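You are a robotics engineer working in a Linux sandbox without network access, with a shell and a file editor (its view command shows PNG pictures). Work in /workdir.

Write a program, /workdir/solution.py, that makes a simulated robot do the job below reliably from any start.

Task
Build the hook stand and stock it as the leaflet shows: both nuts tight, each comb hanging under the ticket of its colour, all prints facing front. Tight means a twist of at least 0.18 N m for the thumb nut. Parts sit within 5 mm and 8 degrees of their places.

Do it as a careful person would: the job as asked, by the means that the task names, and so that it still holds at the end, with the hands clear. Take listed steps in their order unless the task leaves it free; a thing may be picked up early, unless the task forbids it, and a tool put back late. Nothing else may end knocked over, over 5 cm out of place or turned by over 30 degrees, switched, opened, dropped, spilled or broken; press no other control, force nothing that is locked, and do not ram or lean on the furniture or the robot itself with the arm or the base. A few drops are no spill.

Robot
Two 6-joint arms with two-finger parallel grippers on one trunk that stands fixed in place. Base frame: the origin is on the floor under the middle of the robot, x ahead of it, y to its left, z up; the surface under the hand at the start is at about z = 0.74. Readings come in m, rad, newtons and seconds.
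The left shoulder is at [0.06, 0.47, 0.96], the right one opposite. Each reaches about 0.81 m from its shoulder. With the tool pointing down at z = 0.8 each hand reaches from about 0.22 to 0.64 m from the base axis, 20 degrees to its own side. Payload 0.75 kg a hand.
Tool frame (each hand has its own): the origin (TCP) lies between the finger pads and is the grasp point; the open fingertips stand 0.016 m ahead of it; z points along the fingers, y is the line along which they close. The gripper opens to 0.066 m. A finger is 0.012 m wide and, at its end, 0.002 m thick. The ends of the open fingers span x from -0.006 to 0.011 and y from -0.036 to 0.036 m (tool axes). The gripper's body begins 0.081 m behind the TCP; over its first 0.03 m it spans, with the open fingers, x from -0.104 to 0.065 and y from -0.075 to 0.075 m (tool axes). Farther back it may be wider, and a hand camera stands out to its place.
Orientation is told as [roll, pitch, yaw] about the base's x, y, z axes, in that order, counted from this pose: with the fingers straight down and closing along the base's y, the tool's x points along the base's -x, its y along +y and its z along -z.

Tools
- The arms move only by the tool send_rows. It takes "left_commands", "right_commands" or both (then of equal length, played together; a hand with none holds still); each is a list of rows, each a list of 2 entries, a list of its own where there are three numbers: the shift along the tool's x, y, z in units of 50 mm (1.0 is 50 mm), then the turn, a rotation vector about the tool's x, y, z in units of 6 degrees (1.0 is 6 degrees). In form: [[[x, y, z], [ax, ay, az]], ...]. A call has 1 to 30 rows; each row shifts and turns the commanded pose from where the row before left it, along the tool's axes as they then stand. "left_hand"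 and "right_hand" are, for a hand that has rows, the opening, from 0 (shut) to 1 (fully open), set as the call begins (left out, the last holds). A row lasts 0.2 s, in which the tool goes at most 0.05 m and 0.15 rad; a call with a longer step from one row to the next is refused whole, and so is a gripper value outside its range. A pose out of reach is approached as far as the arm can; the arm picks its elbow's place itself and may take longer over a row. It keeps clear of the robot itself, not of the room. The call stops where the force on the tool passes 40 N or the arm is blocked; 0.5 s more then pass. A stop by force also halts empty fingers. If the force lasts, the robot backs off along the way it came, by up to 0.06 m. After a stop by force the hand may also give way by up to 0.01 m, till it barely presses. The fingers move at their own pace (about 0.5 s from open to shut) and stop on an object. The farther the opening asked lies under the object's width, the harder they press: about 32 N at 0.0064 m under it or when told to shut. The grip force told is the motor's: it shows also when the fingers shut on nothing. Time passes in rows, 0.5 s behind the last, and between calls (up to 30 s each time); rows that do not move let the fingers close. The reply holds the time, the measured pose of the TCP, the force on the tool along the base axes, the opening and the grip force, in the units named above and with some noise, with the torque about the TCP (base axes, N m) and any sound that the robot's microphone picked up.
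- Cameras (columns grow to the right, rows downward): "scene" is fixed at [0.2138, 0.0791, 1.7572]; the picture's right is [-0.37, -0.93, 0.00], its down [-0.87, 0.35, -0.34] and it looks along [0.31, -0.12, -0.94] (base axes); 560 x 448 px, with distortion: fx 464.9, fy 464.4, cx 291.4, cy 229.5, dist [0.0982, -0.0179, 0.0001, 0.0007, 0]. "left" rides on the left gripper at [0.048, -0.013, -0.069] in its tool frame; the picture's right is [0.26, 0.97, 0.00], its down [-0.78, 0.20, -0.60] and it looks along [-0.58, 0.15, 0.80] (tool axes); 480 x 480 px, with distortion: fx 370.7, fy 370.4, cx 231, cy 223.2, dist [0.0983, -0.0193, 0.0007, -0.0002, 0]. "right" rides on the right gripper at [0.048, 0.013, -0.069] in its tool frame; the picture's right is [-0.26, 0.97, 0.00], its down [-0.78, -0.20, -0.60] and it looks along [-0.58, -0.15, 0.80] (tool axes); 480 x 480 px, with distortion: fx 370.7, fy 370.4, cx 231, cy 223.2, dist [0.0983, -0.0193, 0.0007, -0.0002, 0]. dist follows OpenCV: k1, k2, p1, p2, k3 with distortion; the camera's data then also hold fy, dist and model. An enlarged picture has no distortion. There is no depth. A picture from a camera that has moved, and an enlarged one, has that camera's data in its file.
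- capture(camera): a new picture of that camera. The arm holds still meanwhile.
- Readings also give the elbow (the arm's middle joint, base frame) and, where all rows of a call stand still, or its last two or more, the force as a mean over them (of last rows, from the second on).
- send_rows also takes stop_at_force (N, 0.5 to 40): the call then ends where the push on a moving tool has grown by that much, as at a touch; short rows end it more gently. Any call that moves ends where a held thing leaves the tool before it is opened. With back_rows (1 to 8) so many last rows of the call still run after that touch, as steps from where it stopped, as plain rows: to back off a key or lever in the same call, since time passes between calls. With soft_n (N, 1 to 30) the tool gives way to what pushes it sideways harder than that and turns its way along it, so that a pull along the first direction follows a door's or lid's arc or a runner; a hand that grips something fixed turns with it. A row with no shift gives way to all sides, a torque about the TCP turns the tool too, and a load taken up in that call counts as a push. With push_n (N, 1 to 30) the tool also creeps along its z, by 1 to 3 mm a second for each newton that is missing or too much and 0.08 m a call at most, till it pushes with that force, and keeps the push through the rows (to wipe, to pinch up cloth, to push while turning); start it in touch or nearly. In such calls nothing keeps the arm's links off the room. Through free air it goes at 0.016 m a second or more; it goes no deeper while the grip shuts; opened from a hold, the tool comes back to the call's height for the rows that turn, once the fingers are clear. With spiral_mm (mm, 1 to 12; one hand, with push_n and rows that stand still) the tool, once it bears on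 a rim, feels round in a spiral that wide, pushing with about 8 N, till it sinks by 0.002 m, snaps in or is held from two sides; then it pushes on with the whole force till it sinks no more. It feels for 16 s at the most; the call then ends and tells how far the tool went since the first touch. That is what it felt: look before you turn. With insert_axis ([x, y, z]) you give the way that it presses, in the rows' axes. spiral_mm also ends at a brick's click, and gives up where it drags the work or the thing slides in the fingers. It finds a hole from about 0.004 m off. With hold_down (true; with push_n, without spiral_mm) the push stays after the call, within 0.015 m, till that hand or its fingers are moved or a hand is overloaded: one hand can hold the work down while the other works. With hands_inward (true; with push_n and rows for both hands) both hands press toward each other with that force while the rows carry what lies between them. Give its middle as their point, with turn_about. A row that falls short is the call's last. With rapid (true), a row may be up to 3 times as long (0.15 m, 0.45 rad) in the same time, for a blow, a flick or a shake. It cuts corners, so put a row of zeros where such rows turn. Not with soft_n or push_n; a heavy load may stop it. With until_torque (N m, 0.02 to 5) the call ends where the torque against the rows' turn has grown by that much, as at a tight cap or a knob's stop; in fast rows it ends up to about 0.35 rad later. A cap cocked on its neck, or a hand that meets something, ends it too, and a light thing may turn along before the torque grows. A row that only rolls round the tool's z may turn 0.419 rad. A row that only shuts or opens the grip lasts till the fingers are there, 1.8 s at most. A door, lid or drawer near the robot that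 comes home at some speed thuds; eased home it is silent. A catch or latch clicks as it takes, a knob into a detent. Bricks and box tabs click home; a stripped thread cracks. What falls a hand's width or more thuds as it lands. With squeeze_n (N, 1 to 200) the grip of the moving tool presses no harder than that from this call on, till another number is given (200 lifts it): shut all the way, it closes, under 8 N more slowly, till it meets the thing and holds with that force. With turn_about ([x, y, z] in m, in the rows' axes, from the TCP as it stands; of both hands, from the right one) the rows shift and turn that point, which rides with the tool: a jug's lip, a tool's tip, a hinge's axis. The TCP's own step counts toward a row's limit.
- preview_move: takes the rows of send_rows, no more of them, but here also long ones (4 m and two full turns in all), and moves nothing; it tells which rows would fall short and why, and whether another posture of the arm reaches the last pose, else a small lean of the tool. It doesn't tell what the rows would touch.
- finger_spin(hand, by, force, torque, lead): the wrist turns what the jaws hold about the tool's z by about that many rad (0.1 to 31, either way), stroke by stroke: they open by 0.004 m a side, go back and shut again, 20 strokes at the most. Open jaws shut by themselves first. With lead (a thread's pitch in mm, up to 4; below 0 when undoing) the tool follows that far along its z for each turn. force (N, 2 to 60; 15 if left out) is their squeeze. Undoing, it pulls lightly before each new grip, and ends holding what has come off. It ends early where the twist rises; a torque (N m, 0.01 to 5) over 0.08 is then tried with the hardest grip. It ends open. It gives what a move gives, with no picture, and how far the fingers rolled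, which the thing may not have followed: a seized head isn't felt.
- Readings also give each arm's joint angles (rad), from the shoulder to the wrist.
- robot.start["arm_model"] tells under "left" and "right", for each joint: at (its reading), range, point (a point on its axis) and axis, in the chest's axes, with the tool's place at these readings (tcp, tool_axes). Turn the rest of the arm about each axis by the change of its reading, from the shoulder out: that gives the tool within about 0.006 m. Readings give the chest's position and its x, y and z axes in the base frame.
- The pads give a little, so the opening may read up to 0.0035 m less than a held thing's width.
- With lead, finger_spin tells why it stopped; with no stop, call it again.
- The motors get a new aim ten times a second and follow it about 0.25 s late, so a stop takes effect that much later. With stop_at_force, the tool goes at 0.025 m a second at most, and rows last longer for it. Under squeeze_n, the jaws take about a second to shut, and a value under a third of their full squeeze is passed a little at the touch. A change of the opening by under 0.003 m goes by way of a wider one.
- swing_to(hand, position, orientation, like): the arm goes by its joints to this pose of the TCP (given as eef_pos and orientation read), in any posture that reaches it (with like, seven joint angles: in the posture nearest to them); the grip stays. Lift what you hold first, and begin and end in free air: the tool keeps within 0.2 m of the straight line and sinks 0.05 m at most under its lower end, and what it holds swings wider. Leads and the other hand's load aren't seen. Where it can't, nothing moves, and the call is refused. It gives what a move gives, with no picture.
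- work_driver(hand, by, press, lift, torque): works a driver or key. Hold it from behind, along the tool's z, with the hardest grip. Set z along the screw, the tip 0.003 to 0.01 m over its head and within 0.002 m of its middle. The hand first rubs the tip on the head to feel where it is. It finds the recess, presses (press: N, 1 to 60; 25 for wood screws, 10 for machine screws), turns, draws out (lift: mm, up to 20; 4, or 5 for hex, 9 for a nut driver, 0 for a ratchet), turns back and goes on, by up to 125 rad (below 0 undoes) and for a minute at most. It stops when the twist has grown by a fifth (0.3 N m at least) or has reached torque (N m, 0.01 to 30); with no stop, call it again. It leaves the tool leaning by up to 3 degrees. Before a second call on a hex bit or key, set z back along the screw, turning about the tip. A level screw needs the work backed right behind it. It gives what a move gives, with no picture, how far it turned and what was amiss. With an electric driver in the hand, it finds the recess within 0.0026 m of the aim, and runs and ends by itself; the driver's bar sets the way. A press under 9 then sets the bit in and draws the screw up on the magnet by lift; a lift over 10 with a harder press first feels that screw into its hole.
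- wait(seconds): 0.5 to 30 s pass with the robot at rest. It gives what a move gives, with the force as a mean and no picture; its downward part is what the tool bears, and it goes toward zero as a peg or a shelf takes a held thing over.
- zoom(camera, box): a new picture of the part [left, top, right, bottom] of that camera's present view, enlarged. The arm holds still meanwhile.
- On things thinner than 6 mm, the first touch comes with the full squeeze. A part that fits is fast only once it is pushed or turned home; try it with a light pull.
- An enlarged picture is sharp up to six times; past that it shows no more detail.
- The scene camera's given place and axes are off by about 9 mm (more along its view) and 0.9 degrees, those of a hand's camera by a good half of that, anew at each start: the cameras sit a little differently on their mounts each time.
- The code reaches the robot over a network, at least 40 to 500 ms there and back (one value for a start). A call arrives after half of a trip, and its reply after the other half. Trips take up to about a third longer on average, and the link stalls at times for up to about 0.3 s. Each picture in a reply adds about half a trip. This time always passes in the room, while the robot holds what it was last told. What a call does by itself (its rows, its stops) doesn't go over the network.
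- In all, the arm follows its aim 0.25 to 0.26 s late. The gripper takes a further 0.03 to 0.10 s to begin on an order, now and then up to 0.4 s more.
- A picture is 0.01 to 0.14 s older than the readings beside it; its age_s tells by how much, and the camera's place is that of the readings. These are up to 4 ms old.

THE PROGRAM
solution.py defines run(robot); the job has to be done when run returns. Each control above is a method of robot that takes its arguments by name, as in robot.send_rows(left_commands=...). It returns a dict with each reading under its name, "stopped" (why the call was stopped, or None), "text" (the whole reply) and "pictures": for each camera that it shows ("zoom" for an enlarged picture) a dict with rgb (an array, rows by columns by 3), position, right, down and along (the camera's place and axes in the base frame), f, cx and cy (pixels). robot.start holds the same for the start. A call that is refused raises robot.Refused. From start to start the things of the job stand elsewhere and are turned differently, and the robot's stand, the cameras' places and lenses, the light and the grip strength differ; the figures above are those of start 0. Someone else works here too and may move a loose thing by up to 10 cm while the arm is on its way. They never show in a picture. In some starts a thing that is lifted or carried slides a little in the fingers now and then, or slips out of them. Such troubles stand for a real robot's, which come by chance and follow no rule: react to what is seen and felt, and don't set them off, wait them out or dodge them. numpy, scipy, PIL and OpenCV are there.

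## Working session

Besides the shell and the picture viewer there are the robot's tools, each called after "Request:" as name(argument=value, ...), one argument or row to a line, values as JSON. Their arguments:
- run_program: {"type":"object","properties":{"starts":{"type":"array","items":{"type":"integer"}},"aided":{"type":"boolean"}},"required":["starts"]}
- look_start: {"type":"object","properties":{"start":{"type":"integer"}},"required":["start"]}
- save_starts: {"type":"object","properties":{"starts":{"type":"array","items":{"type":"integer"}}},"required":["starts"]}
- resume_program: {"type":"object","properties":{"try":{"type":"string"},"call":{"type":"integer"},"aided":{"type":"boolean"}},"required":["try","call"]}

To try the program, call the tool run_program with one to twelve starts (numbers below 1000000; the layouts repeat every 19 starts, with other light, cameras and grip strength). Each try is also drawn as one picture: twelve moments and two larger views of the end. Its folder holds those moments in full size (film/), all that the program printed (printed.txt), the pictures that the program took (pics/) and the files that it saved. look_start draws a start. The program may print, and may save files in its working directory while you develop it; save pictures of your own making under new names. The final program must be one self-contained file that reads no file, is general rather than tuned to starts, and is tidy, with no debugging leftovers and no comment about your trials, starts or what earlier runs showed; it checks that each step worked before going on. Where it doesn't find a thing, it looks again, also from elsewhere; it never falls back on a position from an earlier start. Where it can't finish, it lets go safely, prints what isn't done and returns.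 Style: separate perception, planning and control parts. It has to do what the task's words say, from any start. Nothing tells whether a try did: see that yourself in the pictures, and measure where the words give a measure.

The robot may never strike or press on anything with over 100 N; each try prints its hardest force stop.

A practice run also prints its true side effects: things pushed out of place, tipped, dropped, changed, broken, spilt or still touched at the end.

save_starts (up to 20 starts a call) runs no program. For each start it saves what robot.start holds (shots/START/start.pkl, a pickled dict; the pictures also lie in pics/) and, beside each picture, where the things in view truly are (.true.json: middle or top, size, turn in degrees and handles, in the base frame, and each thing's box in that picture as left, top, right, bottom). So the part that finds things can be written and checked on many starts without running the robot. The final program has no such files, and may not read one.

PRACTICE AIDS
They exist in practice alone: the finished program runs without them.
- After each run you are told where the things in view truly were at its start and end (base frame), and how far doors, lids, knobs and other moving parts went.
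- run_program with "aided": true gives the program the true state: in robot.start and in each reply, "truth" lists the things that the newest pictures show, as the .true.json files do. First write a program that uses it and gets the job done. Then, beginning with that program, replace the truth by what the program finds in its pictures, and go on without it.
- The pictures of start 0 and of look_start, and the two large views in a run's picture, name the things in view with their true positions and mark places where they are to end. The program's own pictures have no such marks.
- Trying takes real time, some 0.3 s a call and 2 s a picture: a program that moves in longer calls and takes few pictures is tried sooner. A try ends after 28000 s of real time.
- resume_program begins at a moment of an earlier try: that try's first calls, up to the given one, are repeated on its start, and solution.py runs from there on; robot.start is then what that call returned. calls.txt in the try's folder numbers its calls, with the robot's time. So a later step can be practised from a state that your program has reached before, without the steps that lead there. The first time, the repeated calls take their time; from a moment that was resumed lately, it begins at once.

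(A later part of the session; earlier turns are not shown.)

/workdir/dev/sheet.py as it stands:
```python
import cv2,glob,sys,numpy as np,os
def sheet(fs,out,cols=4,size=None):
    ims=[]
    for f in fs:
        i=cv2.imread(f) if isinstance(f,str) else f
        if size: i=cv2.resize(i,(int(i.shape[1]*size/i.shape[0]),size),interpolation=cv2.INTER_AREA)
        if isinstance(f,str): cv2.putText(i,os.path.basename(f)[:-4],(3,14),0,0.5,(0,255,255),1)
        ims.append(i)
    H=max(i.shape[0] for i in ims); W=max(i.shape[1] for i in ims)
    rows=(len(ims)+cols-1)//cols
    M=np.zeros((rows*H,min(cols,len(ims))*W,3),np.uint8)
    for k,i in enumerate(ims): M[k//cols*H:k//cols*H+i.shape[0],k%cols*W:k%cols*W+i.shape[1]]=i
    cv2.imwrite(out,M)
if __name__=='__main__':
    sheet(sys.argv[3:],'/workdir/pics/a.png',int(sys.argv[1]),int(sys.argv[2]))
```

View /workdir/pics/a.png

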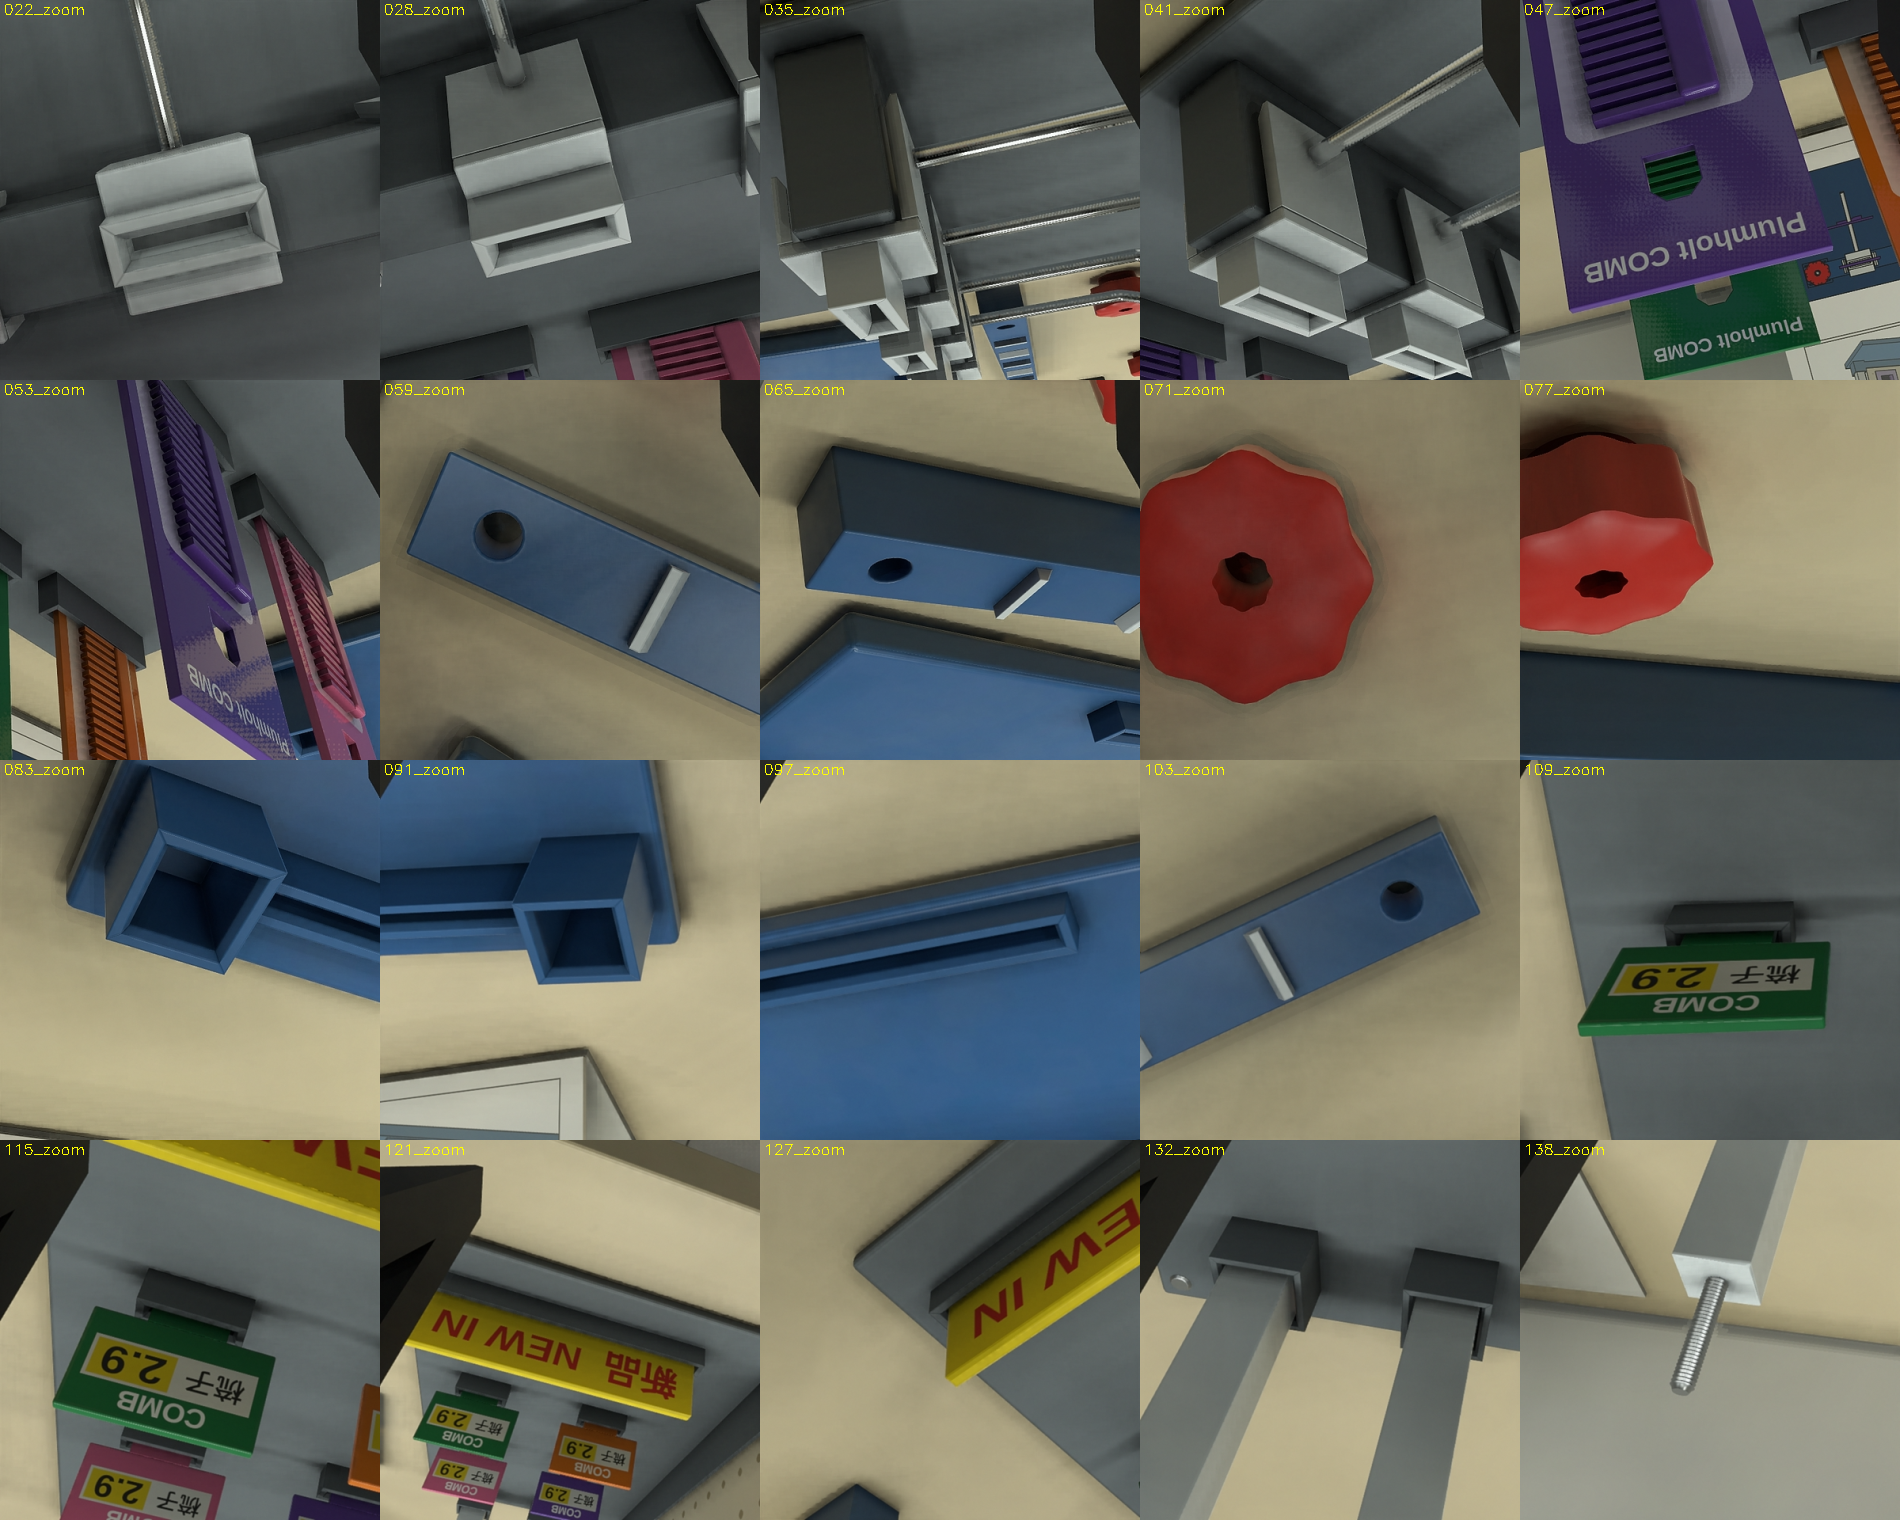

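```bash
mkdir -p /workdir/src; cd /workdir; cat > src/a_geometry.py <<'E'
import itertools

import cv2
import numpy as np
from scipy.spatial import ConvexHull

MM = 0.001
DEG = np.pi / 180
UP = np.array([0.0, 0.0, 1.0])


# ======================================================================================
# Geometry: poses are 4 x 4 matrices, twists are (shift, rotation vector)
# ======================================================================================

def rot(vector):
    return cv2.Rodrigues(np.asarray(vector, float))[0]


def rotvec(matrix):
    """Rotation vector of a rotation matrix, exact also for very small turns."""
    skew = np.array([matrix[2, 1] - matrix[1, 2], matrix[0, 2] - matrix[2, 0], matrix[1, 0] - matrix[0, 1]]) / 2
    sine, cosine = np.linalg.norm(skew), (np.trace(matrix) - 1) / 2
    if cosine < -0.99:
        return cv2.Rodrigues(np.ascontiguousarray(matrix))[0].ravel()
    return skew * (np.arctan2(sine, cosine) / sine if sine > 1e-9 else 1.0)


def pose(position=(0, 0, 0), rotation=None):
    result = np.eye(4)
    result[:3, 3] = position
    if rotation is not None:
        result[:3, :3] = rotation
    return result


def at(x=0.0, y=0.0, z=0.0, yaw=0.0):
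    """Pose from millimetres and degrees."""
    return pose(np.array([x, y, z]) * MM, rot(UP * yaw * DEG))


def inv(T):
    return pose(-T[:3, :3].T @ T[:3, 3], T[:3, :3].T)


def apply(T, points):
    return np.asarray(points) @ T[:3, :3].T + T[:3, 3]


def shifted(T, shift):
    return pose(T[:3, 3] + shift, T[:3, :3])


def twisted(T, twist):
    """T shifted, and turned about its own origin, along the axes of its parent."""
    return pose(T[:3, 3] + twist[:3], rot(twist[3:]) @ T[:3, :3])


def twist_between(start, end):
    return np.concatenate([end[:3, 3] - start[:3, 3], rotvec(end[:3, :3] @ start[:3, :3].T)])


def gap_between(start, end):
    """Distance and angle between two poses."""
    twist = twist_between(start, end)
    return np.linalg.norm(twist[:3]), np.linalg.norm(twist[3:])


def yaw_of(T):
    return np.arctan2(T[1, 0] - T[0, 1], T[0, 0] + T[1, 1])


def tilt_of(T):
    return np.arccos(np.clip(T[2, 2], -1, 1))


def wrap(angle):
    return (angle + np.pi) % (2 * np.pi) - np.pi


def unit(vector):
    vector = np.asarray(vector, float)
    return vector / np.maximum(np.linalg.norm(vector, axis=-1, keepdims=True), 1e-12)


def cross(a, b):
    return a[..., [1, 2, 0]] * b[..., [2, 0, 1]] - a[..., [2, 0, 1]] * b[..., [1, 2, 0]]


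class Solid:
    """A convex piece of a thing, from its corners in millimetres."""

    def __init__(self, corners, colour, smooth=False, edges=True, hollow=None):
        self.corners = np.asarray(corners, float) * MM
        self.colour, self.smooth, self.has_edges, self.hollow = colour, smooth, edges, hollow

    def faces_and_edges(self):
        hull = ConvexHull(self.corners)
        planes, face_of = [], []
        for equation in hull.equations:
            same = [i for i, plane in enumerate(planes) if np.abs(plane - equation).max() < 1e-6]
            face_of.append(same[0] if same else len(planes))
            if not same:
                planes.append(equation)
        edges = []
        for i, (triangle, neighbours) in enumerate(zip(hull.simplices, hull.neighbors)):
            for k, j in enumerate(neighbours):
                if j > i and face_of[i] != face_of[j]:
                    edges.append((triangle[(k + 1) % 3], triangle[(k + 2) % 3], face_of[i], face_of[j]))
        return np.array(planes), edges


class Shape:
    """A rigid thing made of convex solids, with the edges that a camera can see on it."""
    FACES = 14

    def __init__(self, solids, rings=()):
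        self.solids = solids
        self.corners = np.vstack([solid.corners for solid in solids] + [ring[0] * MM for ring in rings])
        self.planes = np.tile([0.0, 0.0, 0.0, -1.0], (len(solids), self.FACES, 1))
        self.colours = np.zeros((len(solids), self.FACES, 3))
        self.hulls = np.zeros((len(solids), 8, 3))
        ends, normals, outline, paint = [], [], [], []
        first = 0
        for i, solid in enumerate(solids):
            planes, edges = solid.faces_and_edges()
            self.planes[i, :len(planes)] = planes
            self.colours[i] = solid.colour
            self.hulls[i] = list(itertools.product(*zip(solid.corners.min(0), solid.corners.max(0))))
            if solid.hollow is not None:
                self.colours[i, :len(planes)][planes[:, :3] @ solid.hollow > 0.99] *= 0.55
            for a, b, f, g in edges if solid.has_edges else ():
                ends.append((first + a, first + b))
                normals.append((planes[f, :3], planes[g, :3]))
                outline.append(solid.smooth and planes[f, :3] @ planes[g, :3] > 0.6)
                paint.append(np.zeros(3))
            first += len(solid.corners)
        for corners, normal, inner_colour in rings:
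            for k in range(len(corners)):
                ends.append((first + k, first + (k + 1) % len(corners)))
                normals.append((normal, normal))
                outline.append(False)
                paint.append(inner_colour)
            first += len(corners)
        self.ends = np.array(ends, int).reshape(-1, 2)
        self.normals = np.array(normals, float).reshape(-1, 2, 3)
        self.outline_only = np.array(outline, bool)
        self.paint = np.array(paint, float).reshape(-1, 3)
        self.low, self.high = self.corners.min(0), self.corners.max(0)
        self.middle = (self.low + self.high) / 2
        self.radius = np.linalg.norm(self.high - self.low) / 2
        self.bounds = np.array(list(itertools.product(*zip(self.low, self.high))))


def box(x, y, z, colour, **options):
    return Solid(list(itertools.product(x, y, z)), colour, **options)


def span(half, middle=0.0):
    return middle - half, middle + half


def prism(section, axis, extent, colour, **options):
    """A convex section, given in the two other coordinates, drawn out along an axis."""
    return Solid([np.insert(np.array(point, float), axis, end) for point in section for end in extent],
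                 colour, **options)


def circle(radius, middle=(0.0, 0.0, 0.0), count=12):
    angles = (np.arange(count) + 0.5) * 2 * np.pi / count
    return np.column_stack([np.cos(angles), np.sin(angles), 0 * angles]) * radius * (1 + 1.6 / count ** 2) + middle


def rod(start, end, radius, colour, **options):
    axis = unit(np.subtract(end, start))
    across = unit(np.cross(axis, [0.0, 1.0, 0.0]))
    ring = circle(radius) @ np.array([across, np.cross(axis, across), axis])
    return Solid(np.vstack([ring + start, ring + end]), colour, smooth=True, **options)


def pocket(middle, half, wall, z, lead, colour, ends=True):
    """Four mitred walls round a rectangular hole whose mouth is chamfered by lead (width, depth)."""
    section = [(0, z[0]), (wall, z[0]), (wall, z[1]), (lead[0], z[1]), (0, z[1] - lead[1])]
    walls = []
    for axis, side in itertools.product((0, 1) if ends else (0,), (-1, 1)):
        corners = []
        for (out, height), end in itertools.product(section, (-1, 1)):
            corner = [0.0, 0.0, height]
            corner[axis] = middle[axis] + side * (half[axis] + out)
            corner[1 - axis] = middle[1 - axis] + end * (half[1 - axis] + out * ends)
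            corners.append(corner)
        walls.append(Solid(corners, colour, hollow=-side * np.eye(3)[axis]))
    return walls
E
cat > src/c_vision.py <<'E'


# ======================================================================================
# Perception: fitting the shapes' edges to pictures
# ======================================================================================

class Frame:
    """A place in a tree of poses; with a shape it is a thing that can be seen and hit."""

    def __init__(self, name, local, parent=None, shape=None):
        self.name, self.local, self.parent, self.shape = name, local, parent, shape

    @property
    def world(self):
        return self.local if self.parent is None else self.parent.world @ self.local

    @world.setter
    def world(self, T):
        self.local = T if self.parent is None else inv(self.parent.world) @ T

    def chain(self):
        return [self] + (self.parent.chain() if self.parent else [])

    def attach(self, parent):
        T = self.world
        self.parent = parent
        self.world = T


class View:
    """One picture, with the frame of the camera that took it (x right, y down, z along)."""

    def __init__(self, picture, camera):
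        self.rgb, self.camera = picture["rgb"], camera
        self.image = cv2.GaussianBlur(self.rgb.astype(np.float32), (0, 0), 0.8)
        self.focal = np.array([picture["f"], picture.get("fy", picture["f"])])
        self.centre = np.array([picture["cx"], picture["cy"]])
        self.radial = np.asarray(picture.get("dist", np.zeros(5)))[:2]
        self.size = np.array(self.rgb.shape[1::-1])

    def stretch(self, flat):
        r2 = np.minimum((flat ** 2).sum(-1, keepdims=True), 3.0)
        return 1 + self.radial[0] * r2 + self.radial[1] * r2 ** 2

    def pixels(self, flat):
        return flat * self.stretch(flat) * self.focal + self.centre

    def flats(self, pixels):
        flat = bent = (np.asarray(pixels, float) - self.centre) / self.focal
        for _ in range(4):
            flat = bent / self.stretch(flat)
        return flat

    def project(self, points):
        seen = apply(inv(self.camera.world), points)
        return self.pixels(seen[..., :2] / np.maximum(seen[..., 2:], 1e-3))

    def on_level(self, pixels, height):
        """Where the rays through these pixels meet a level plane."""
        T, flat = self.camera.world, self.flats(pixels)
        rays = flat @ T[:3, :2].T + T[:3, 2]
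        return T[:3, 3] + rays * (height - T[2, 3]) / rays[..., 2:]

    def inside(self, pixels, margin=0.0):
        return ((pixels >= margin) & (pixels <= self.size - 1 - margin)).all(-1)

    def sample(self, pixels):
        grid = np.ascontiguousarray(pixels, np.float32)
        return cv2.remap(self.image, grid, None, cv2.INTER_LINEAR, borderMode=cv2.BORDER_REPLICATE)


class Caster:
    """Tells, for rays of one camera, how far they get and which colour they should meet."""

    def __init__(self, camera_pose, things):
        to_camera = inv(camera_pose)
        planes, colours, hulls = [], [], []
        for thing in things:
            T, shape = to_camera @ thing.world, thing.shape
            normals = shape.planes[..., :3] @ T[:3, :3].T
            planes.append(np.concatenate([normals, (shape.planes[..., 3] - normals @ T[:3, 3])[..., None]], -1))
            colours.append(shape.colours)
            hulls.append(apply(T, shape.hulls))
        self.planes = np.concatenate(planes).astype(np.float32)
        rise = self.planes[..., :3] @ to_camera[:3, 2]
        self.colours = np.concatenate(colours) * (0.58 + 0.42 * np.clip(rise, -0.4, 1))[..., None]
        hulls = np.concatenate(hulls)
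        flat = hulls[..., :2] / np.maximum(hulls[..., 2:], 1e-4)
        self.low, self.high = flat.min(1), flat.max(1)
        self.low[(hulls[..., 2] < 1e-3).any(1)], self.high[(hulls[..., 2] < 1e-3).any(1)] = -9, 9
        self.low[(hulls[..., 2] < 1e-3).all(1)] = 99

    def cast(self, flat):
        depth, colour = np.full(len(flat), 9.0), np.tile(ROOM_GREY, (len(flat), 1))
        if not len(flat):
            return depth, colour
        near = np.nonzero((self.low < flat.max(0)).all(1) & (self.high > flat.min(0)).all(1))[0]
        low, high, x, y = self.low[near], self.high[near], flat[:, :1], flat[:, 1:]
        ray, solid = np.nonzero((x > low[:, 0]) & (x < high[:, 0]) & (y > low[:, 1]) & (y < high[:, 1]))
        solid = near[solid]
        planes, aim = self.planes[solid], flat[ray].astype(np.float32)
        slope = planes[..., 0] * aim[:, :1] + planes[..., 1] * aim[:, 1:] + planes[..., 2]
        slope[slope == 0] = 1e-9
        reach = -planes[..., 3] / slope
        entries = np.where(slope < 0, reach, -np.inf)
        face, entry = entries.argmax(1), entries.max(1)
        hit = np.nonzero((entry < np.where(slope > 0, reach, np.inf).min(1)) & (entry > 2 * MM))[0]
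        hit = hit[np.argsort(-entry[hit])]
        depth[ray[hit]], colour[ray[hit]] = entry[hit], self.colours[solid[hit], face[hit]]
        return depth, colour


class Edges:
    """Points along the edges of one thing that should show in one view, and what the picture has near them."""
    CANDIDATES = 4

    def __init__(self, view, thing, caster, spacing, limit):
        self.view, self.thing = view, thing
        shape, T = thing.shape, inv(view.camera.world) @ thing.world
        edge, fraction = self.spread(view, shape, T, spacing)
        start, end = shape.corners[shape.ends[edge, 0]], shape.corners[shape.ends[edge, 1]]
        points = start + (end - start) * fraction[:, None]
        seen = apply(T, points)
        ahead = seen + unit(end - start) @ T[:3, :3].T * 1e-4
        flat = seen[:, :2] / seen[:, 2:]
        along = unit(view.pixels(ahead[:, :2] / ahead[:, 2:]) - view.pixels(flat))
        across = along[:, ::-1] * [1, -1]
        step = across * 1.3 / view.focal
        depth, colour = caster.cast(np.vstack([flat - step, flat + step, flat - step / 20, flat + step / 20]))
        depth, colour = depth.reshape(4, -1), colour.reshape(4, -1, 3)
        painted = shape.paint[edge].any(1)
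        colour[0, painted] = shape.paint[edge[painted]]
        contrast = (colour[1] - colour[0]) / (colour[1] + colour[0] + 30).mean(1, keepdims=True)
        strength = np.linalg.norm(contrast, axis=1)
        sharp = painted | (np.abs(colour[3] - colour[2]).max(1) > 3)
        clear = (depth[2:].max(0) > seen[:, 2] - 0.4 * MM) & (depth[:2].min(0) > seen[:, 2] - 8 * MM)
        keep = np.nonzero(clear & sharp & (strength > 0.07))[0]
        if len(keep) > limit:
            keep = keep[np.linspace(0, len(keep) - 1, limit).astype(int)]
        self.edge, self.fraction, self.points = edge[keep], fraction[keep], points[keep]
        self.pixels, self.across, self.along = view.pixels(flat[keep]), across[keep], along[keep]
        self.contrast, self.strength = unit(contrast[keep]), strength[keep]
        self.scale = view.focal[0] / seen[keep, 2]
        self.reach = self.response = self.offsets = self.weights = None

    @staticmethod
    def spread(view, shape, T, spacing):
        """Even steps in the picture along the edges that face the camera."""
        ends = apply(T, shape.corners)[shape.ends]
        facing = np.einsum("efk,ek->ef", shape.normals @ T[:3, :3].T, ends[:, 0]) < 0
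        edge = np.nonzero(np.where(shape.outline_only, facing[:, 0] != facing[:, 1], facing.any(1)))[0]
        start, run = ends[edge, 0], ends[edge, 1] - ends[edge, 0]
        (left, top), (right, bottom) = view.flats(np.array([[6.0, 6.0], view.size - 7.0]))
        walls = np.array([[1, 0, -left], [-1, 0, right], [0, 1, -top], [0, -1, bottom], [0, 0, 1]])
        offset, slope = start @ walls.T - [0, 0, 0, 0, 0.02], run @ walls.T + 1e-12
        first = np.maximum(np.where(slope > 0, -offset / slope, 0).max(1), 0)
        last = np.minimum(np.where(slope < 0, -offset / slope, 1).min(1), 1)
        shown = last > first
        edge, start, run, first, last = edge[shown], start[shown], run[shown], first[shown], last[shown]
        a, b = start + run * first[:, None], start + run * last[:, None]
        length = np.linalg.norm(a[:, :2] / a[:, 2:] - b[:, :2] / b[:, 2:], axis=1) * view.focal[0]
        count = np.where(length > 2.5, np.maximum(length // spacing, 1), 0).astype(int)
        which = np.repeat(np.arange(len(edge)), count)
        share = (np.arange(len(which)) - np.repeat(np.cumsum(count) - count, count) + 0.5) / count[which]
        share = share * a[which, 2] / (share * a[which, 2] + (1 - share) * b[which, 2])
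        return edge[which], first[which] + share * (last - first)[which]

    def __len__(self):
        return len(self.points)

    def scan(self, reach):
        """How much the picture looks like the expected edge, at each pixel across it (0 to 1)."""
        self.reach = reach = int(np.ceil(reach)) + 1
        steps = np.arange(-reach - 1, reach + 2.0)
        line = self.pixels[:, None] + steps[:, None] * self.across[:, None]
        profile = sum(self.view.sample(line + k * self.along[:, None]) for k in (-1.5, 0, 1.5)) / 3
        change = profile[:, 2:] - profile[:, :-2]
        match = np.einsum("nsk,nk->ns", change, self.contrast)
        agreement = np.maximum(match, 0) / (np.linalg.norm(change, axis=2) + 1e-3)
        rise = np.maximum(match, 0) * self.view.inside(line[:, 1:-1], 1)
        level = (profile[:, 2:] + profile[:, :-2]).mean(2) + 30
        relative = rise * agreement / level / np.minimum(0.05 + 0.25 * self.strength, 0.16)[:, None]
        self.response = relative ** 2 / (relative ** 2 + 0.6)
        before, middle, after = rise[:, :-2], rise[:, 1:-1], rise[:, 2:]
        peaks = np.where((middle > before) & (middle >= after), self.response[:, 1:-1], 0)
        best = np.argsort(-peaks, axis=1)[:, :self.CANDIDATES]
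        before, middle, after = (np.take_along_axis(side, best, 1) for side in (before, middle, after))
        self.weights = np.take_along_axis(peaks, best, 1)
        self.offsets = best + 1 - reach + np.clip((after - before) / (4 * middle - 2 * (before + after) + 1e-6), -1, 1)

    def moved(self):
        """How far across its edge each point lies now from where the picture was scanned."""
        return ((self.view.project(apply(self.thing.world, self.points)) - self.pixels) * self.across).sum(1)

    def gradient(self, frame):
        """Pixels across the edges for each unit of a twist of this frame along the base axes."""
        sign = (frame in self.thing.chain()) - (frame in self.view.camera.chain())
        if not sign:
            return None
        T, points = self.view.camera.world, apply(self.thing.world, self.points)
        seen = (points - T[:3, 3]) @ T[:3, :3]
        flat = seen[:, :2] / seen[:, 2:]
        pull = np.column_stack([self.across, -(self.across * flat).sum(1)]) @ T[:3, :3].T
        pull *= sign * self.view.focal[0] * self.view.stretch(flat) / seen[:, 2:]
        return np.hstack([pull, cross(points - frame.world[:3, 3], pull)])

    def matches(self, moved, tolerance):
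        """For each point: the pixels to its likeliest edge in the picture, and the trust in that."""
        errors = self.offsets - moved[:, None]
        trust = self.weights / (1 + (errors / np.reshape(tolerance, (-1, 1))) ** 2) ** 2
        best = trust.argmax(1)[:, None]
        return np.take_along_axis(errors, best, 1)[:, 0], np.take_along_axis(trust, best, 1)[:, 0]
E
```

```text
(no output)
```

```bash
cd /workdir; cat >> src/c_vision.py <<'E'


def doubt(shift_mm, turn_deg):
    """Standard deviations of a frame's place, along and about its own axes."""
    return np.concatenate([np.broadcast_to(shift_mm, 3) * MM, np.broadcast_to(turn_deg, 3) * DEG])


class Fit:
    """Moves the free frames, each within its doubt, till the subjects' edges lie on those in the views."""

    def __init__(self, views, subjects, scenery, free, limit=400):
        self.views, self.subjects, self.scenery, self.limit = views, subjects, scenery, limit
        self.frames, self.doubts = list(free), np.concatenate(list(free.values()))
        self.priors = self.state()
        self.edges, self.normal = [], np.eye(len(self.doubts))

    def state(self):
        return [frame.local.copy() for frame in self.frames]

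    def restore(self, state):
        for frame, local in zip(self.frames, state):
            frame.local = local.copy()

    def sample(self):
        self.edges = []
        for view in self.views:
            caster = Caster(view.camera.world, self.scenery)
            for thing in self.subjects:
                if self.in_sight(view, thing):
                    self.edges.append(Edges(view, thing, caster, 6, self.limit))
        self.edges = [edges for edges in self.edges if len(edges) >= 3]
        return bool(self.edges)

    @staticmethod
    def in_sight(view, thing):
        middle = apply(inv(view.camera.world) @ thing.world, thing.shape.middle)
        low, high = view.flats(np.array([[0.0, 0.0], view.size]))
        room = thing.shape.radius * 1.5
        return (middle[2] > -room and (middle[:2] + room > low * middle[2]).all()
                and (middle[:2] - room < high * middle[2]).all())

    def jacobian(self, edges):
        """Pixels across the edges for each standard deviation of each free frame."""
        result = np.zeros((len(edges), len(self.doubts)))
        for i, frame in enumerate(self.frames):
            gradient = edges.gradient(frame)
            if gradient is not None:
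                result[:, 6 * i:6 * i + 6] = (gradient.reshape(-1, 2, 3) @ frame.world[:3, :3]).reshape(-1, 6)
        return result * self.doubts

    def step(self, change):
        for frame, twist in zip(self.frames, (change * self.doubts).reshape(-1, 6)):
            frame.local = frame.local @ pose(twist[:3], rot(twist[3:]))

    def drift(self):
        moves = [inv(prior) @ frame.local for prior, frame in zip(self.priors, self.frames)]
        return np.concatenate([twist_between(np.eye(4), move) for move in moves]) / self.doubts

    def search(self, keep):
        """The best few changes from a coarse search, two principal directions at a time."""
        jacobian = np.vstack([self.jacobian(edges) for edges in self.edges])
        power, axes = np.linalg.eigh(jacobian.T @ jacobian / len(jacobian))
        sizes, axes = np.sqrt(np.maximum(power[::-1], 1e-12)), axes[:, ::-1]
        reach = int(min(3.0 * np.percentile(np.linalg.norm(jacobian, axis=1), 85) + 4, 200))
        for edges in self.edges:
            edges.scan(reach)
        thin = slice(None, None, 1 + len(jacobian) // 350)
        response = np.vstack([edges.response for edges in self.edges])[thin].astype(np.float32)
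        effect = (jacobian @ axes)[thin].astype(np.float32)
        rows = np.arange(len(response)) * (response.shape[1] + 2)
        beam = np.zeros((1, len(sizes)))
        for first in range(0, 6, 2):
            if sizes[first] < 1.0:
                break
            slack = max(1.2, 0.6 * np.linalg.norm(sizes[first + 2:]), sizes[first] / 12)
            table = cv2.dilate(response, np.ones((1, 2 * int(slack) + 1), np.uint8))
            table = cv2.GaussianBlur(table, (0, 1), slack / 2)
            table = np.pad(table - 0.6 * table.mean(1, keepdims=True), ((0, 0), (1, 1)))
            counts = [int(min(3 * sizes[k] / slack, 30)) for k in (first, first + 1)]
            grid = np.array(list(itertools.product(*(np.linspace(-3, 3, 2 * n + 1) * (n > 0) for n in counts))))
            trials = np.repeat(beam, len(grid), 0)
            trials[:, first:first + 2] = np.tile(grid, (len(beam), 1))
            columns = trials[:, :first + 2].astype(np.float32) @ effect[:, :first + 2].T + reach + 2.5
            scores = table.ravel()[rows + np.clip(columns, 0, table.shape[1] - 1).astype(np.int32)].mean(1)
            scores -= 0.004 * (trials ** 2).sum(1)
            beam = []
            while len(beam) < keep + 2 and scores.max() > -9:
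                beam.append(trials[scores.argmax()])
                scores[np.linalg.norm((trials - beam[-1]) * sizes, axis=1) < 2 * slack] = -99
            beam = np.array(beam)
        return beam[:keep] @ axes.T

    def refine(self, tolerances):
        """Gauss-Newton steps with ever stricter matches; gives the share of edge points that were found."""
        if not self.sample():
            return 0.0
        for edges in self.edges:
            edges.scan(2 * tolerances[0] + 2)
            repeats = np.minimum(np.bincount(edges.edge)[edges.edge], 12)
            edges.variance = 0.5 ** 2 + repeats * (0.07 * MM * edges.scale) ** 2
        jacobians = [self.jacobian(edges) for edges in self.edges]
        for tolerance in tolerances:
            self.normal, pull = np.eye(len(self.doubts)), -self.drift()
            for edges, jacobian in zip(self.edges, jacobians):
                errors, trust = edges.matches(edges.moved(), np.hypot(tolerance, 0.2 * MM * edges.scale))
                weighted = jacobian.T * trust / (edges.variance + (tolerance / 3) ** 2)
                self.normal += weighted @ jacobian
                pull += weighted @ errors
            self.step(np.linalg.solve(self.normal, pull))
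        return self.support()

    def solve(self, tries=3):
        if not self.sample():
            return self
        start, results = self.state(), []
        for change in self.search(tries) if tries else [0.0]:
            self.restore(start)
            self.step(change)
            support = self.refine((5, 4, 3, 2, 1.5))
            results.append((support - 0.003 * (self.drift() ** 2).sum(), self.state()))
            if support > 0.75:
                break
        self.restore(max(results, key=lambda result: result[0])[1])
        self.refine((2.5, 1.5, 1.2, 1.0))
        return self

    def support(self, thing=None):
        """Share of the edge points (of one thing) that lie on a fitting edge in the pictures."""
        trust = [edges.matches(edges.moved(), np.hypot(2.5, 0.5 * MM * edges.scale))[1]
                 for edges in self.edges if thing in (None, edges.thing)]
        return float(np.minimum(np.concatenate(trust) * 1.4, 1).mean()) if trust else 0.0

    def count(self, thing=None):
        return sum(len(edges) for edges in self.edges if thing in (None, edges.thing))

    def spread(self, thing, other, point):
        """Standard deviations of the place of a point of one thing against another (base axes)."""
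        effect = np.zeros((6, len(self.doubts)))
        for i, frame in enumerate(self.frames):
            T = frame.world
            block = np.kron(np.eye(2), T[:3, :3])
            block[:3, 3:] = cross(T[:3, :3].T, apply(thing.world, point) - T[:3, 3]).T
            effect[:, 6 * i:6 * i + 6] = block * ((frame in thing.chain()) - (frame in other.chain()))
        effect *= self.doubts
        return np.sqrt(np.diag(effect @ np.linalg.solve(self.normal, effect.T)))
E
cat > dev/pparts.py <<'E'
# parametric parts for measuring
BLUE=(62,108,160); STEEL=(200,203,200); WHITE=(195,198,194); HOLDER=(78,80,80); MAT=(100,106,108); TABLE=(205,190,150)
ROOM_GREY=np.array([150.,148,138]); BOARD=(250,228,180); YELLOW=(235,205,40); RED=(195,48,42); BLACK=(38,38,36); WIRE=(210,208,200)
COLS=dict(green=(25,125,65),pink=(215,105,150),orange=(225,120,45),purple=(115,65,170))
D=dict(pt=8.,pb=1.2,sx=50.,sy=150.,sh=10.8,sw=4.,sl=2.,sd=2.,st=44.,gx=50.,gh=2.3,gw=4.,gt=28.,gl=2.,gd=2.,gy=135.,
 kx=-55.,ky=56.,kh=2.3,kw=3.5,kt=18.,kl=1.5,kd=1.5,kyo=0.,
 uh=10.,ut=132.,ur=3.,us=166., 
 bw=10.,bl=164.,bt=20.,bh=4.,by=150.,rw=1.5,rt=23.,rx=9.,r0=-115.,r1=-80.,r2=-50.,r3=-15.,r4=15.,r5=50.,r6=80.,r7=115.,
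 hx=14.,hy=14.,ht=3.,hb=-27.,hbb=-12.,hi=10.6,px=2.3,py=10.8,pw=3.2,ptop=13.,pl=1.5,pd=1.5,pxo=0.,wz=-20.,wl=75.,wt=85.,wtz=-15.,wr=2.,
 ct=1.,cw=26.,ch=110.,c0=86.,c1=94.,c2=98.,cy=5.5,cy2=2.5,cb=4.,cby=15.,cb0=10.,cb1=78.,
 tt=1.5,tw=23.,th=41.,tb=15.,tby=10.,
 gt_=1.5,gw_=55.,gh_=30., nr=14.,nz0=4.,nz1=16.,nh=7.,nn=3.5,
 lx0=370.,lx1=690.,ly0=200.,ly1=410.,rx0=370.,rx1=690.,ry0=-430.,ry1=-200.,
 uoh=11.5,uow=3.,uot=28., toh=2.3,toy=11.,tow=3.,tot=16., soh=2.3,soy=56.,sow=3.,sot=16., poh=2.3,poy=132.,pow=4.,pot=30., coh=4.,coy=27.,cow=3.,cot=20.,cox=0.,
 railx=470.,railw=10.,railt=46.,raily0=-408.,raily1=-214.,)
def shapes(D):
    class N: pass
    d=N(); d.__dict__.update(D); S={}
    b=d.pb
    plate=Solid([(x*(72.5-e),y*(170-e),z) for x in(-1,1) for y in(-1,1) for e,z in((0,0),(0,d.pt-b),(b,d.pt))],BLUE)
    S['base']=[plate]+pocket((d.sx,d.sy),(d.sh,d.sh),d.sw,(d.pt,d.st),(d.sl,d.sd),BLUE)+pocket((d.sx,-d.sy),(d.sh,d.sh),d.sw,(d.pt,d.st),(d.sl,d.sd),BLUE)\
      +pocket((d.gx,0),(d.gh,d.gy),d.gw,(d.pt,d.gt),(d.gl,d.gd),BLUE,ends=False)+pocket((d.kx,d.kyo),(d.kh,d.ky),d.kw,(d.pt,d.kt),(d.kl,d.kd),BLUE),[]
    S['upright']=[box(span(d.uh),span(d.uh),(0,d.ut),STEEL),rod((0,0,d.ut),(0,0,d.us),d.ur,WIRE)],[]
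    S['panel']=[box(span(1.5),span(131),(0,132),BOARD)],[]
    S['bar']=[box(span(d.bw),span(d.bl),(0,d.bt),BLUE)]+[box(span(d.rx),span(d.rw,D[f'r{i}']),(d.bt,d.rt),STEEL) for i in range(8)],[(circle(d.bh,(0,s*d.by,d.bt),16)[::-1],UP,(30,45,60)) for s in(-1,1)]
    S['hook']=[box(span(d.hx),span(d.hy),(0,d.ht),WHITE),box((-d.hx,-d.hi),span(d.hy),(d.hb,0),WHITE),box((d.hi,d.hx),span(d.hy),(d.hbb,0),WHITE),
       rod((-d.hx,0,d.wz),(-d.wl,0,d.wz),d.wr,WIRE),rod((-d.wl,0,d.wz),(-d.wt,0,d.wtz),d.wr,WIRE)]+pocket((d.pxo,0),(d.px,d.py),d.pw,(d.ht,d.ptop),(d.pl,d.pd),WHITE),[]
    for c,col in COLS.items():
        t=span(d.ct)
        S['comb'+c]=[box(t,span(d.cw),(0,d.c0),col),box(t,span(d.cw),(d.c2,d.ch),col)]+[prism([(s*d.cw,d.c0),(s*d.cy,d.c0),(s*d.cy,d.c1),(s*d.cy2,d.c2),(s*d.cw,d.c2)][:0] or [(s*d.cw,d.c0),(s*d.cy,d.c0),(s*d.cy,d.c1),(s*d.cw,d.c1)],0,t,col) for s in(-1,1)]\
          +[prism([(s*d.cw,d.c1),(s*d.cy,d.c1),(s*d.cy2,d.c2),(s*d.cw,d.c2)],0,t,col) for s in(-1,1)]+[box((-d.ct-d.cb,-d.ct),span(d.cby),(d.cb0,d.cb1),col,edges=False)],[]
        S['ticket'+c]=[box(span(d.tt),span(d.tw),(d.tb,d.th),col),box(span(d.tt),span(d.tby),(0,d.tb),col)],[]
    S['sign']=[box(span(d.gt_),span(d.gw_),(0,d.gh_),YELLOW)],[]
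    a=np.arange(8)*np.pi/4
    S['nut']=[prism(np.c_[np.cos(a),np.sin(a)]*d.nr,2,(d.nz0,d.nz1),RED,smooth=True),rod((0,0,0),(0,0,d.nz0),d.nh,RED)],[(circle(d.nn,(0,0,d.nz1),8)[::-1],UP,(60,15,12))]
    h=lambda m,half,w,t: pocket(m,half,w,(6,t),(0.01,0.01),HOLDER)
    S['lmat']=[box((d.lx0,d.lx1),(d.ly0,d.ly1),(0,6),MAT)]+sum([h((655,y),(d.uoh,d.uoh),d.uow,d.uot) for y in(245,305)],[])+sum([h((x,y),(d.toh,d.toy),d.tow,d.tot) for x in (465,545) for y in(240,310)],[])\
       +h((D['signx'],D['signy']),(d.soh,d.soy),d.sow,d.sot)+h((520,380),(d.poy,d.poh),d.pow,d.pot),[]
    S['rmat']=[box((d.rx0,d.rx1),(d.ry0,d.ry1),(0,6),MAT),box(span(d.railw,d.railx),(d.raily0,d.raily1),(6,d.railt),HOLDER)]+sum([h((x+d.cox,y),(d.coh,d.coy),d.cow,d.cot) for x in(567,647) for y in(-255,-335)],[]),[]
    S['table']=[box((300,950),(-500,1200),(-30,0),TABLE,edges=False)],[]
    return S
D.update(signx=385.,signy=270.)
E
cat > dev/common.py <<'E'
import pickle,sys,os,time,json
def load(*files):
    g={}
    for f in files: exec(compile(open('/workdir/'+f).read(),f,'exec'),g)
    return g
def overlay(g,view,edges_list,scale=1,good=True):
    import numpy as np,cv2
    im=cv2.resize(np.ascontiguousarray(view.rgb[...,::-1]),None,fx=scale,fy=scale,interpolation=cv2.INTER_CUBIC)
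    for e in edges_list:
        if e.view is not view: continue
        px=view.project(g['apply'](e.thing.world,e.points))
        tr=e.matches(e.moved(),np.hypot(2.5,0.5e-3*e.scale))[1] if e.offsets is not None else np.ones(len(px))
        for p,t in zip(px,tr):
            cv2.circle(im,tuple(int(v) for v in ((p+0.5)*scale-0.5)*8),9,(0,255,0) if t>0.4 else (0,0,255),-1,cv2.LINE_AA,3)
    return im
E
cat > dev/measure.py <<'E'
import sys; sys.path.insert(0,'/workdir/dev')
from common import *
from sheet import sheet
g=load('src/a_geometry.py','dev/pparts.py','src/c_vision.py'); globals().update({k:v for k,v in g.items() if not k.startswith('__')})
np.set_printoptions(precision=2,suppress=True,linewidth=200)
def campose(p): 
    R=np.array([p['right'],p['down'],p['along']]).T; u,s,v=np.linalg.svd(R); return pose(p['position'],u@v)
def build(D):
    return {k:Shape(*v) for k,v in shapes(D).items()}
def world(S):
    tb=Frame('table',at(0,0,740),None,S['table']); W={'table':tb}
    def add(n,k,T): W[n]=Frame(n,T,tb,S[k]); W[n].kind=k
    tb.kind='table'
    add('lmat','lmat',at()); add('rmat','rmat',at()); add('base','base',at(577,-4,0,-7)); add('bar','bar',at(438,-27,0,2))
    for i,y in enumerate((245,305)): add(f'upright{i}','upright',at(655,y,6))
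    add('panel','panel',at(520,380,6,90))
    for i,y in enumerate((-233,-285,-337,-389)): add(f'hook{i}','hook',at(470,y,46))
    for c,(x,y),(a,b) in zip(COLS,((647,-335),(567,-255),(647,-255),(567,-335)),((465,240),(545,240),(465,310),(545,310))):
        add('comb'+c,'comb'+c,at(x+2,y,6)); add('ticket'+c,'ticket'+c,at(a,b,6))
    add('sign','sign',at(385,270,6))
    add('nut0','nut',at(380,-155,0)); add('nut1','nut',at(350,100,0))
    return W
def views(run):
    out=[]; last=None
    for l in pickle.load(open(f'/workdir/runs/{run}/log.pkl','rb')):
        if l['kind']!='pic': continue
        (k,p),=l['r']['pictures'].items()
        T=campose(p)
        if last is None or np.abs(T-last.read).max()>1e-3:
            last=Frame('scene' if T[2,3]>1.5 else l['side'],T.copy()); last.read=T; last.r=l['r']; last.views=[]; last.side=l['side']; out.append(last)
        last.views.append(View(p,last))
    return out
if __name__=='__main__':
    S=build(D); W=world(S); cams=views('005_start0')
    c=cams[0]; t=time.time()
    f=Fit(c.views[:1],[W[k] for k in W if k not in('table','lmat','rmat')],list(W.values()),{c:doubt(8,1)}).solve()
    print(f.support(),f.drift(),time.time()-t)
    f=Fit(c.views[1:],[W[k] for k in W if k.startswith(('upright','panel','comb','ticket'))],list(W.values()),{c:doubt(2,.2)}).solve()
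    print(f.support(),twist_between(c.read,c.world)*1000,time.time()-t)
    pickle.dump(c.world,open('/workdir/dev/scene0.pkl','wb'))
    f=Fit(c.views[1:4],list(W.values()),list(W.values()),{c:doubt(.01,.001)},limit=2000); f.refine((1,))
    sheet([overlay(g,v,f.edges,1.5) for v in c.views[1:4]],'/workdir/pics/a.png',2)
E
python3 dev/measure.py
```

```text
0.6822172433153046 [ 1.27  2.54 -0.56  1.17 -0.82  0.73] 0.5130937099456787
0.7295270408096833 [ 0.35  4.47  3.76  2.73 -2.13 -6.78] 1.7314274311065674
```

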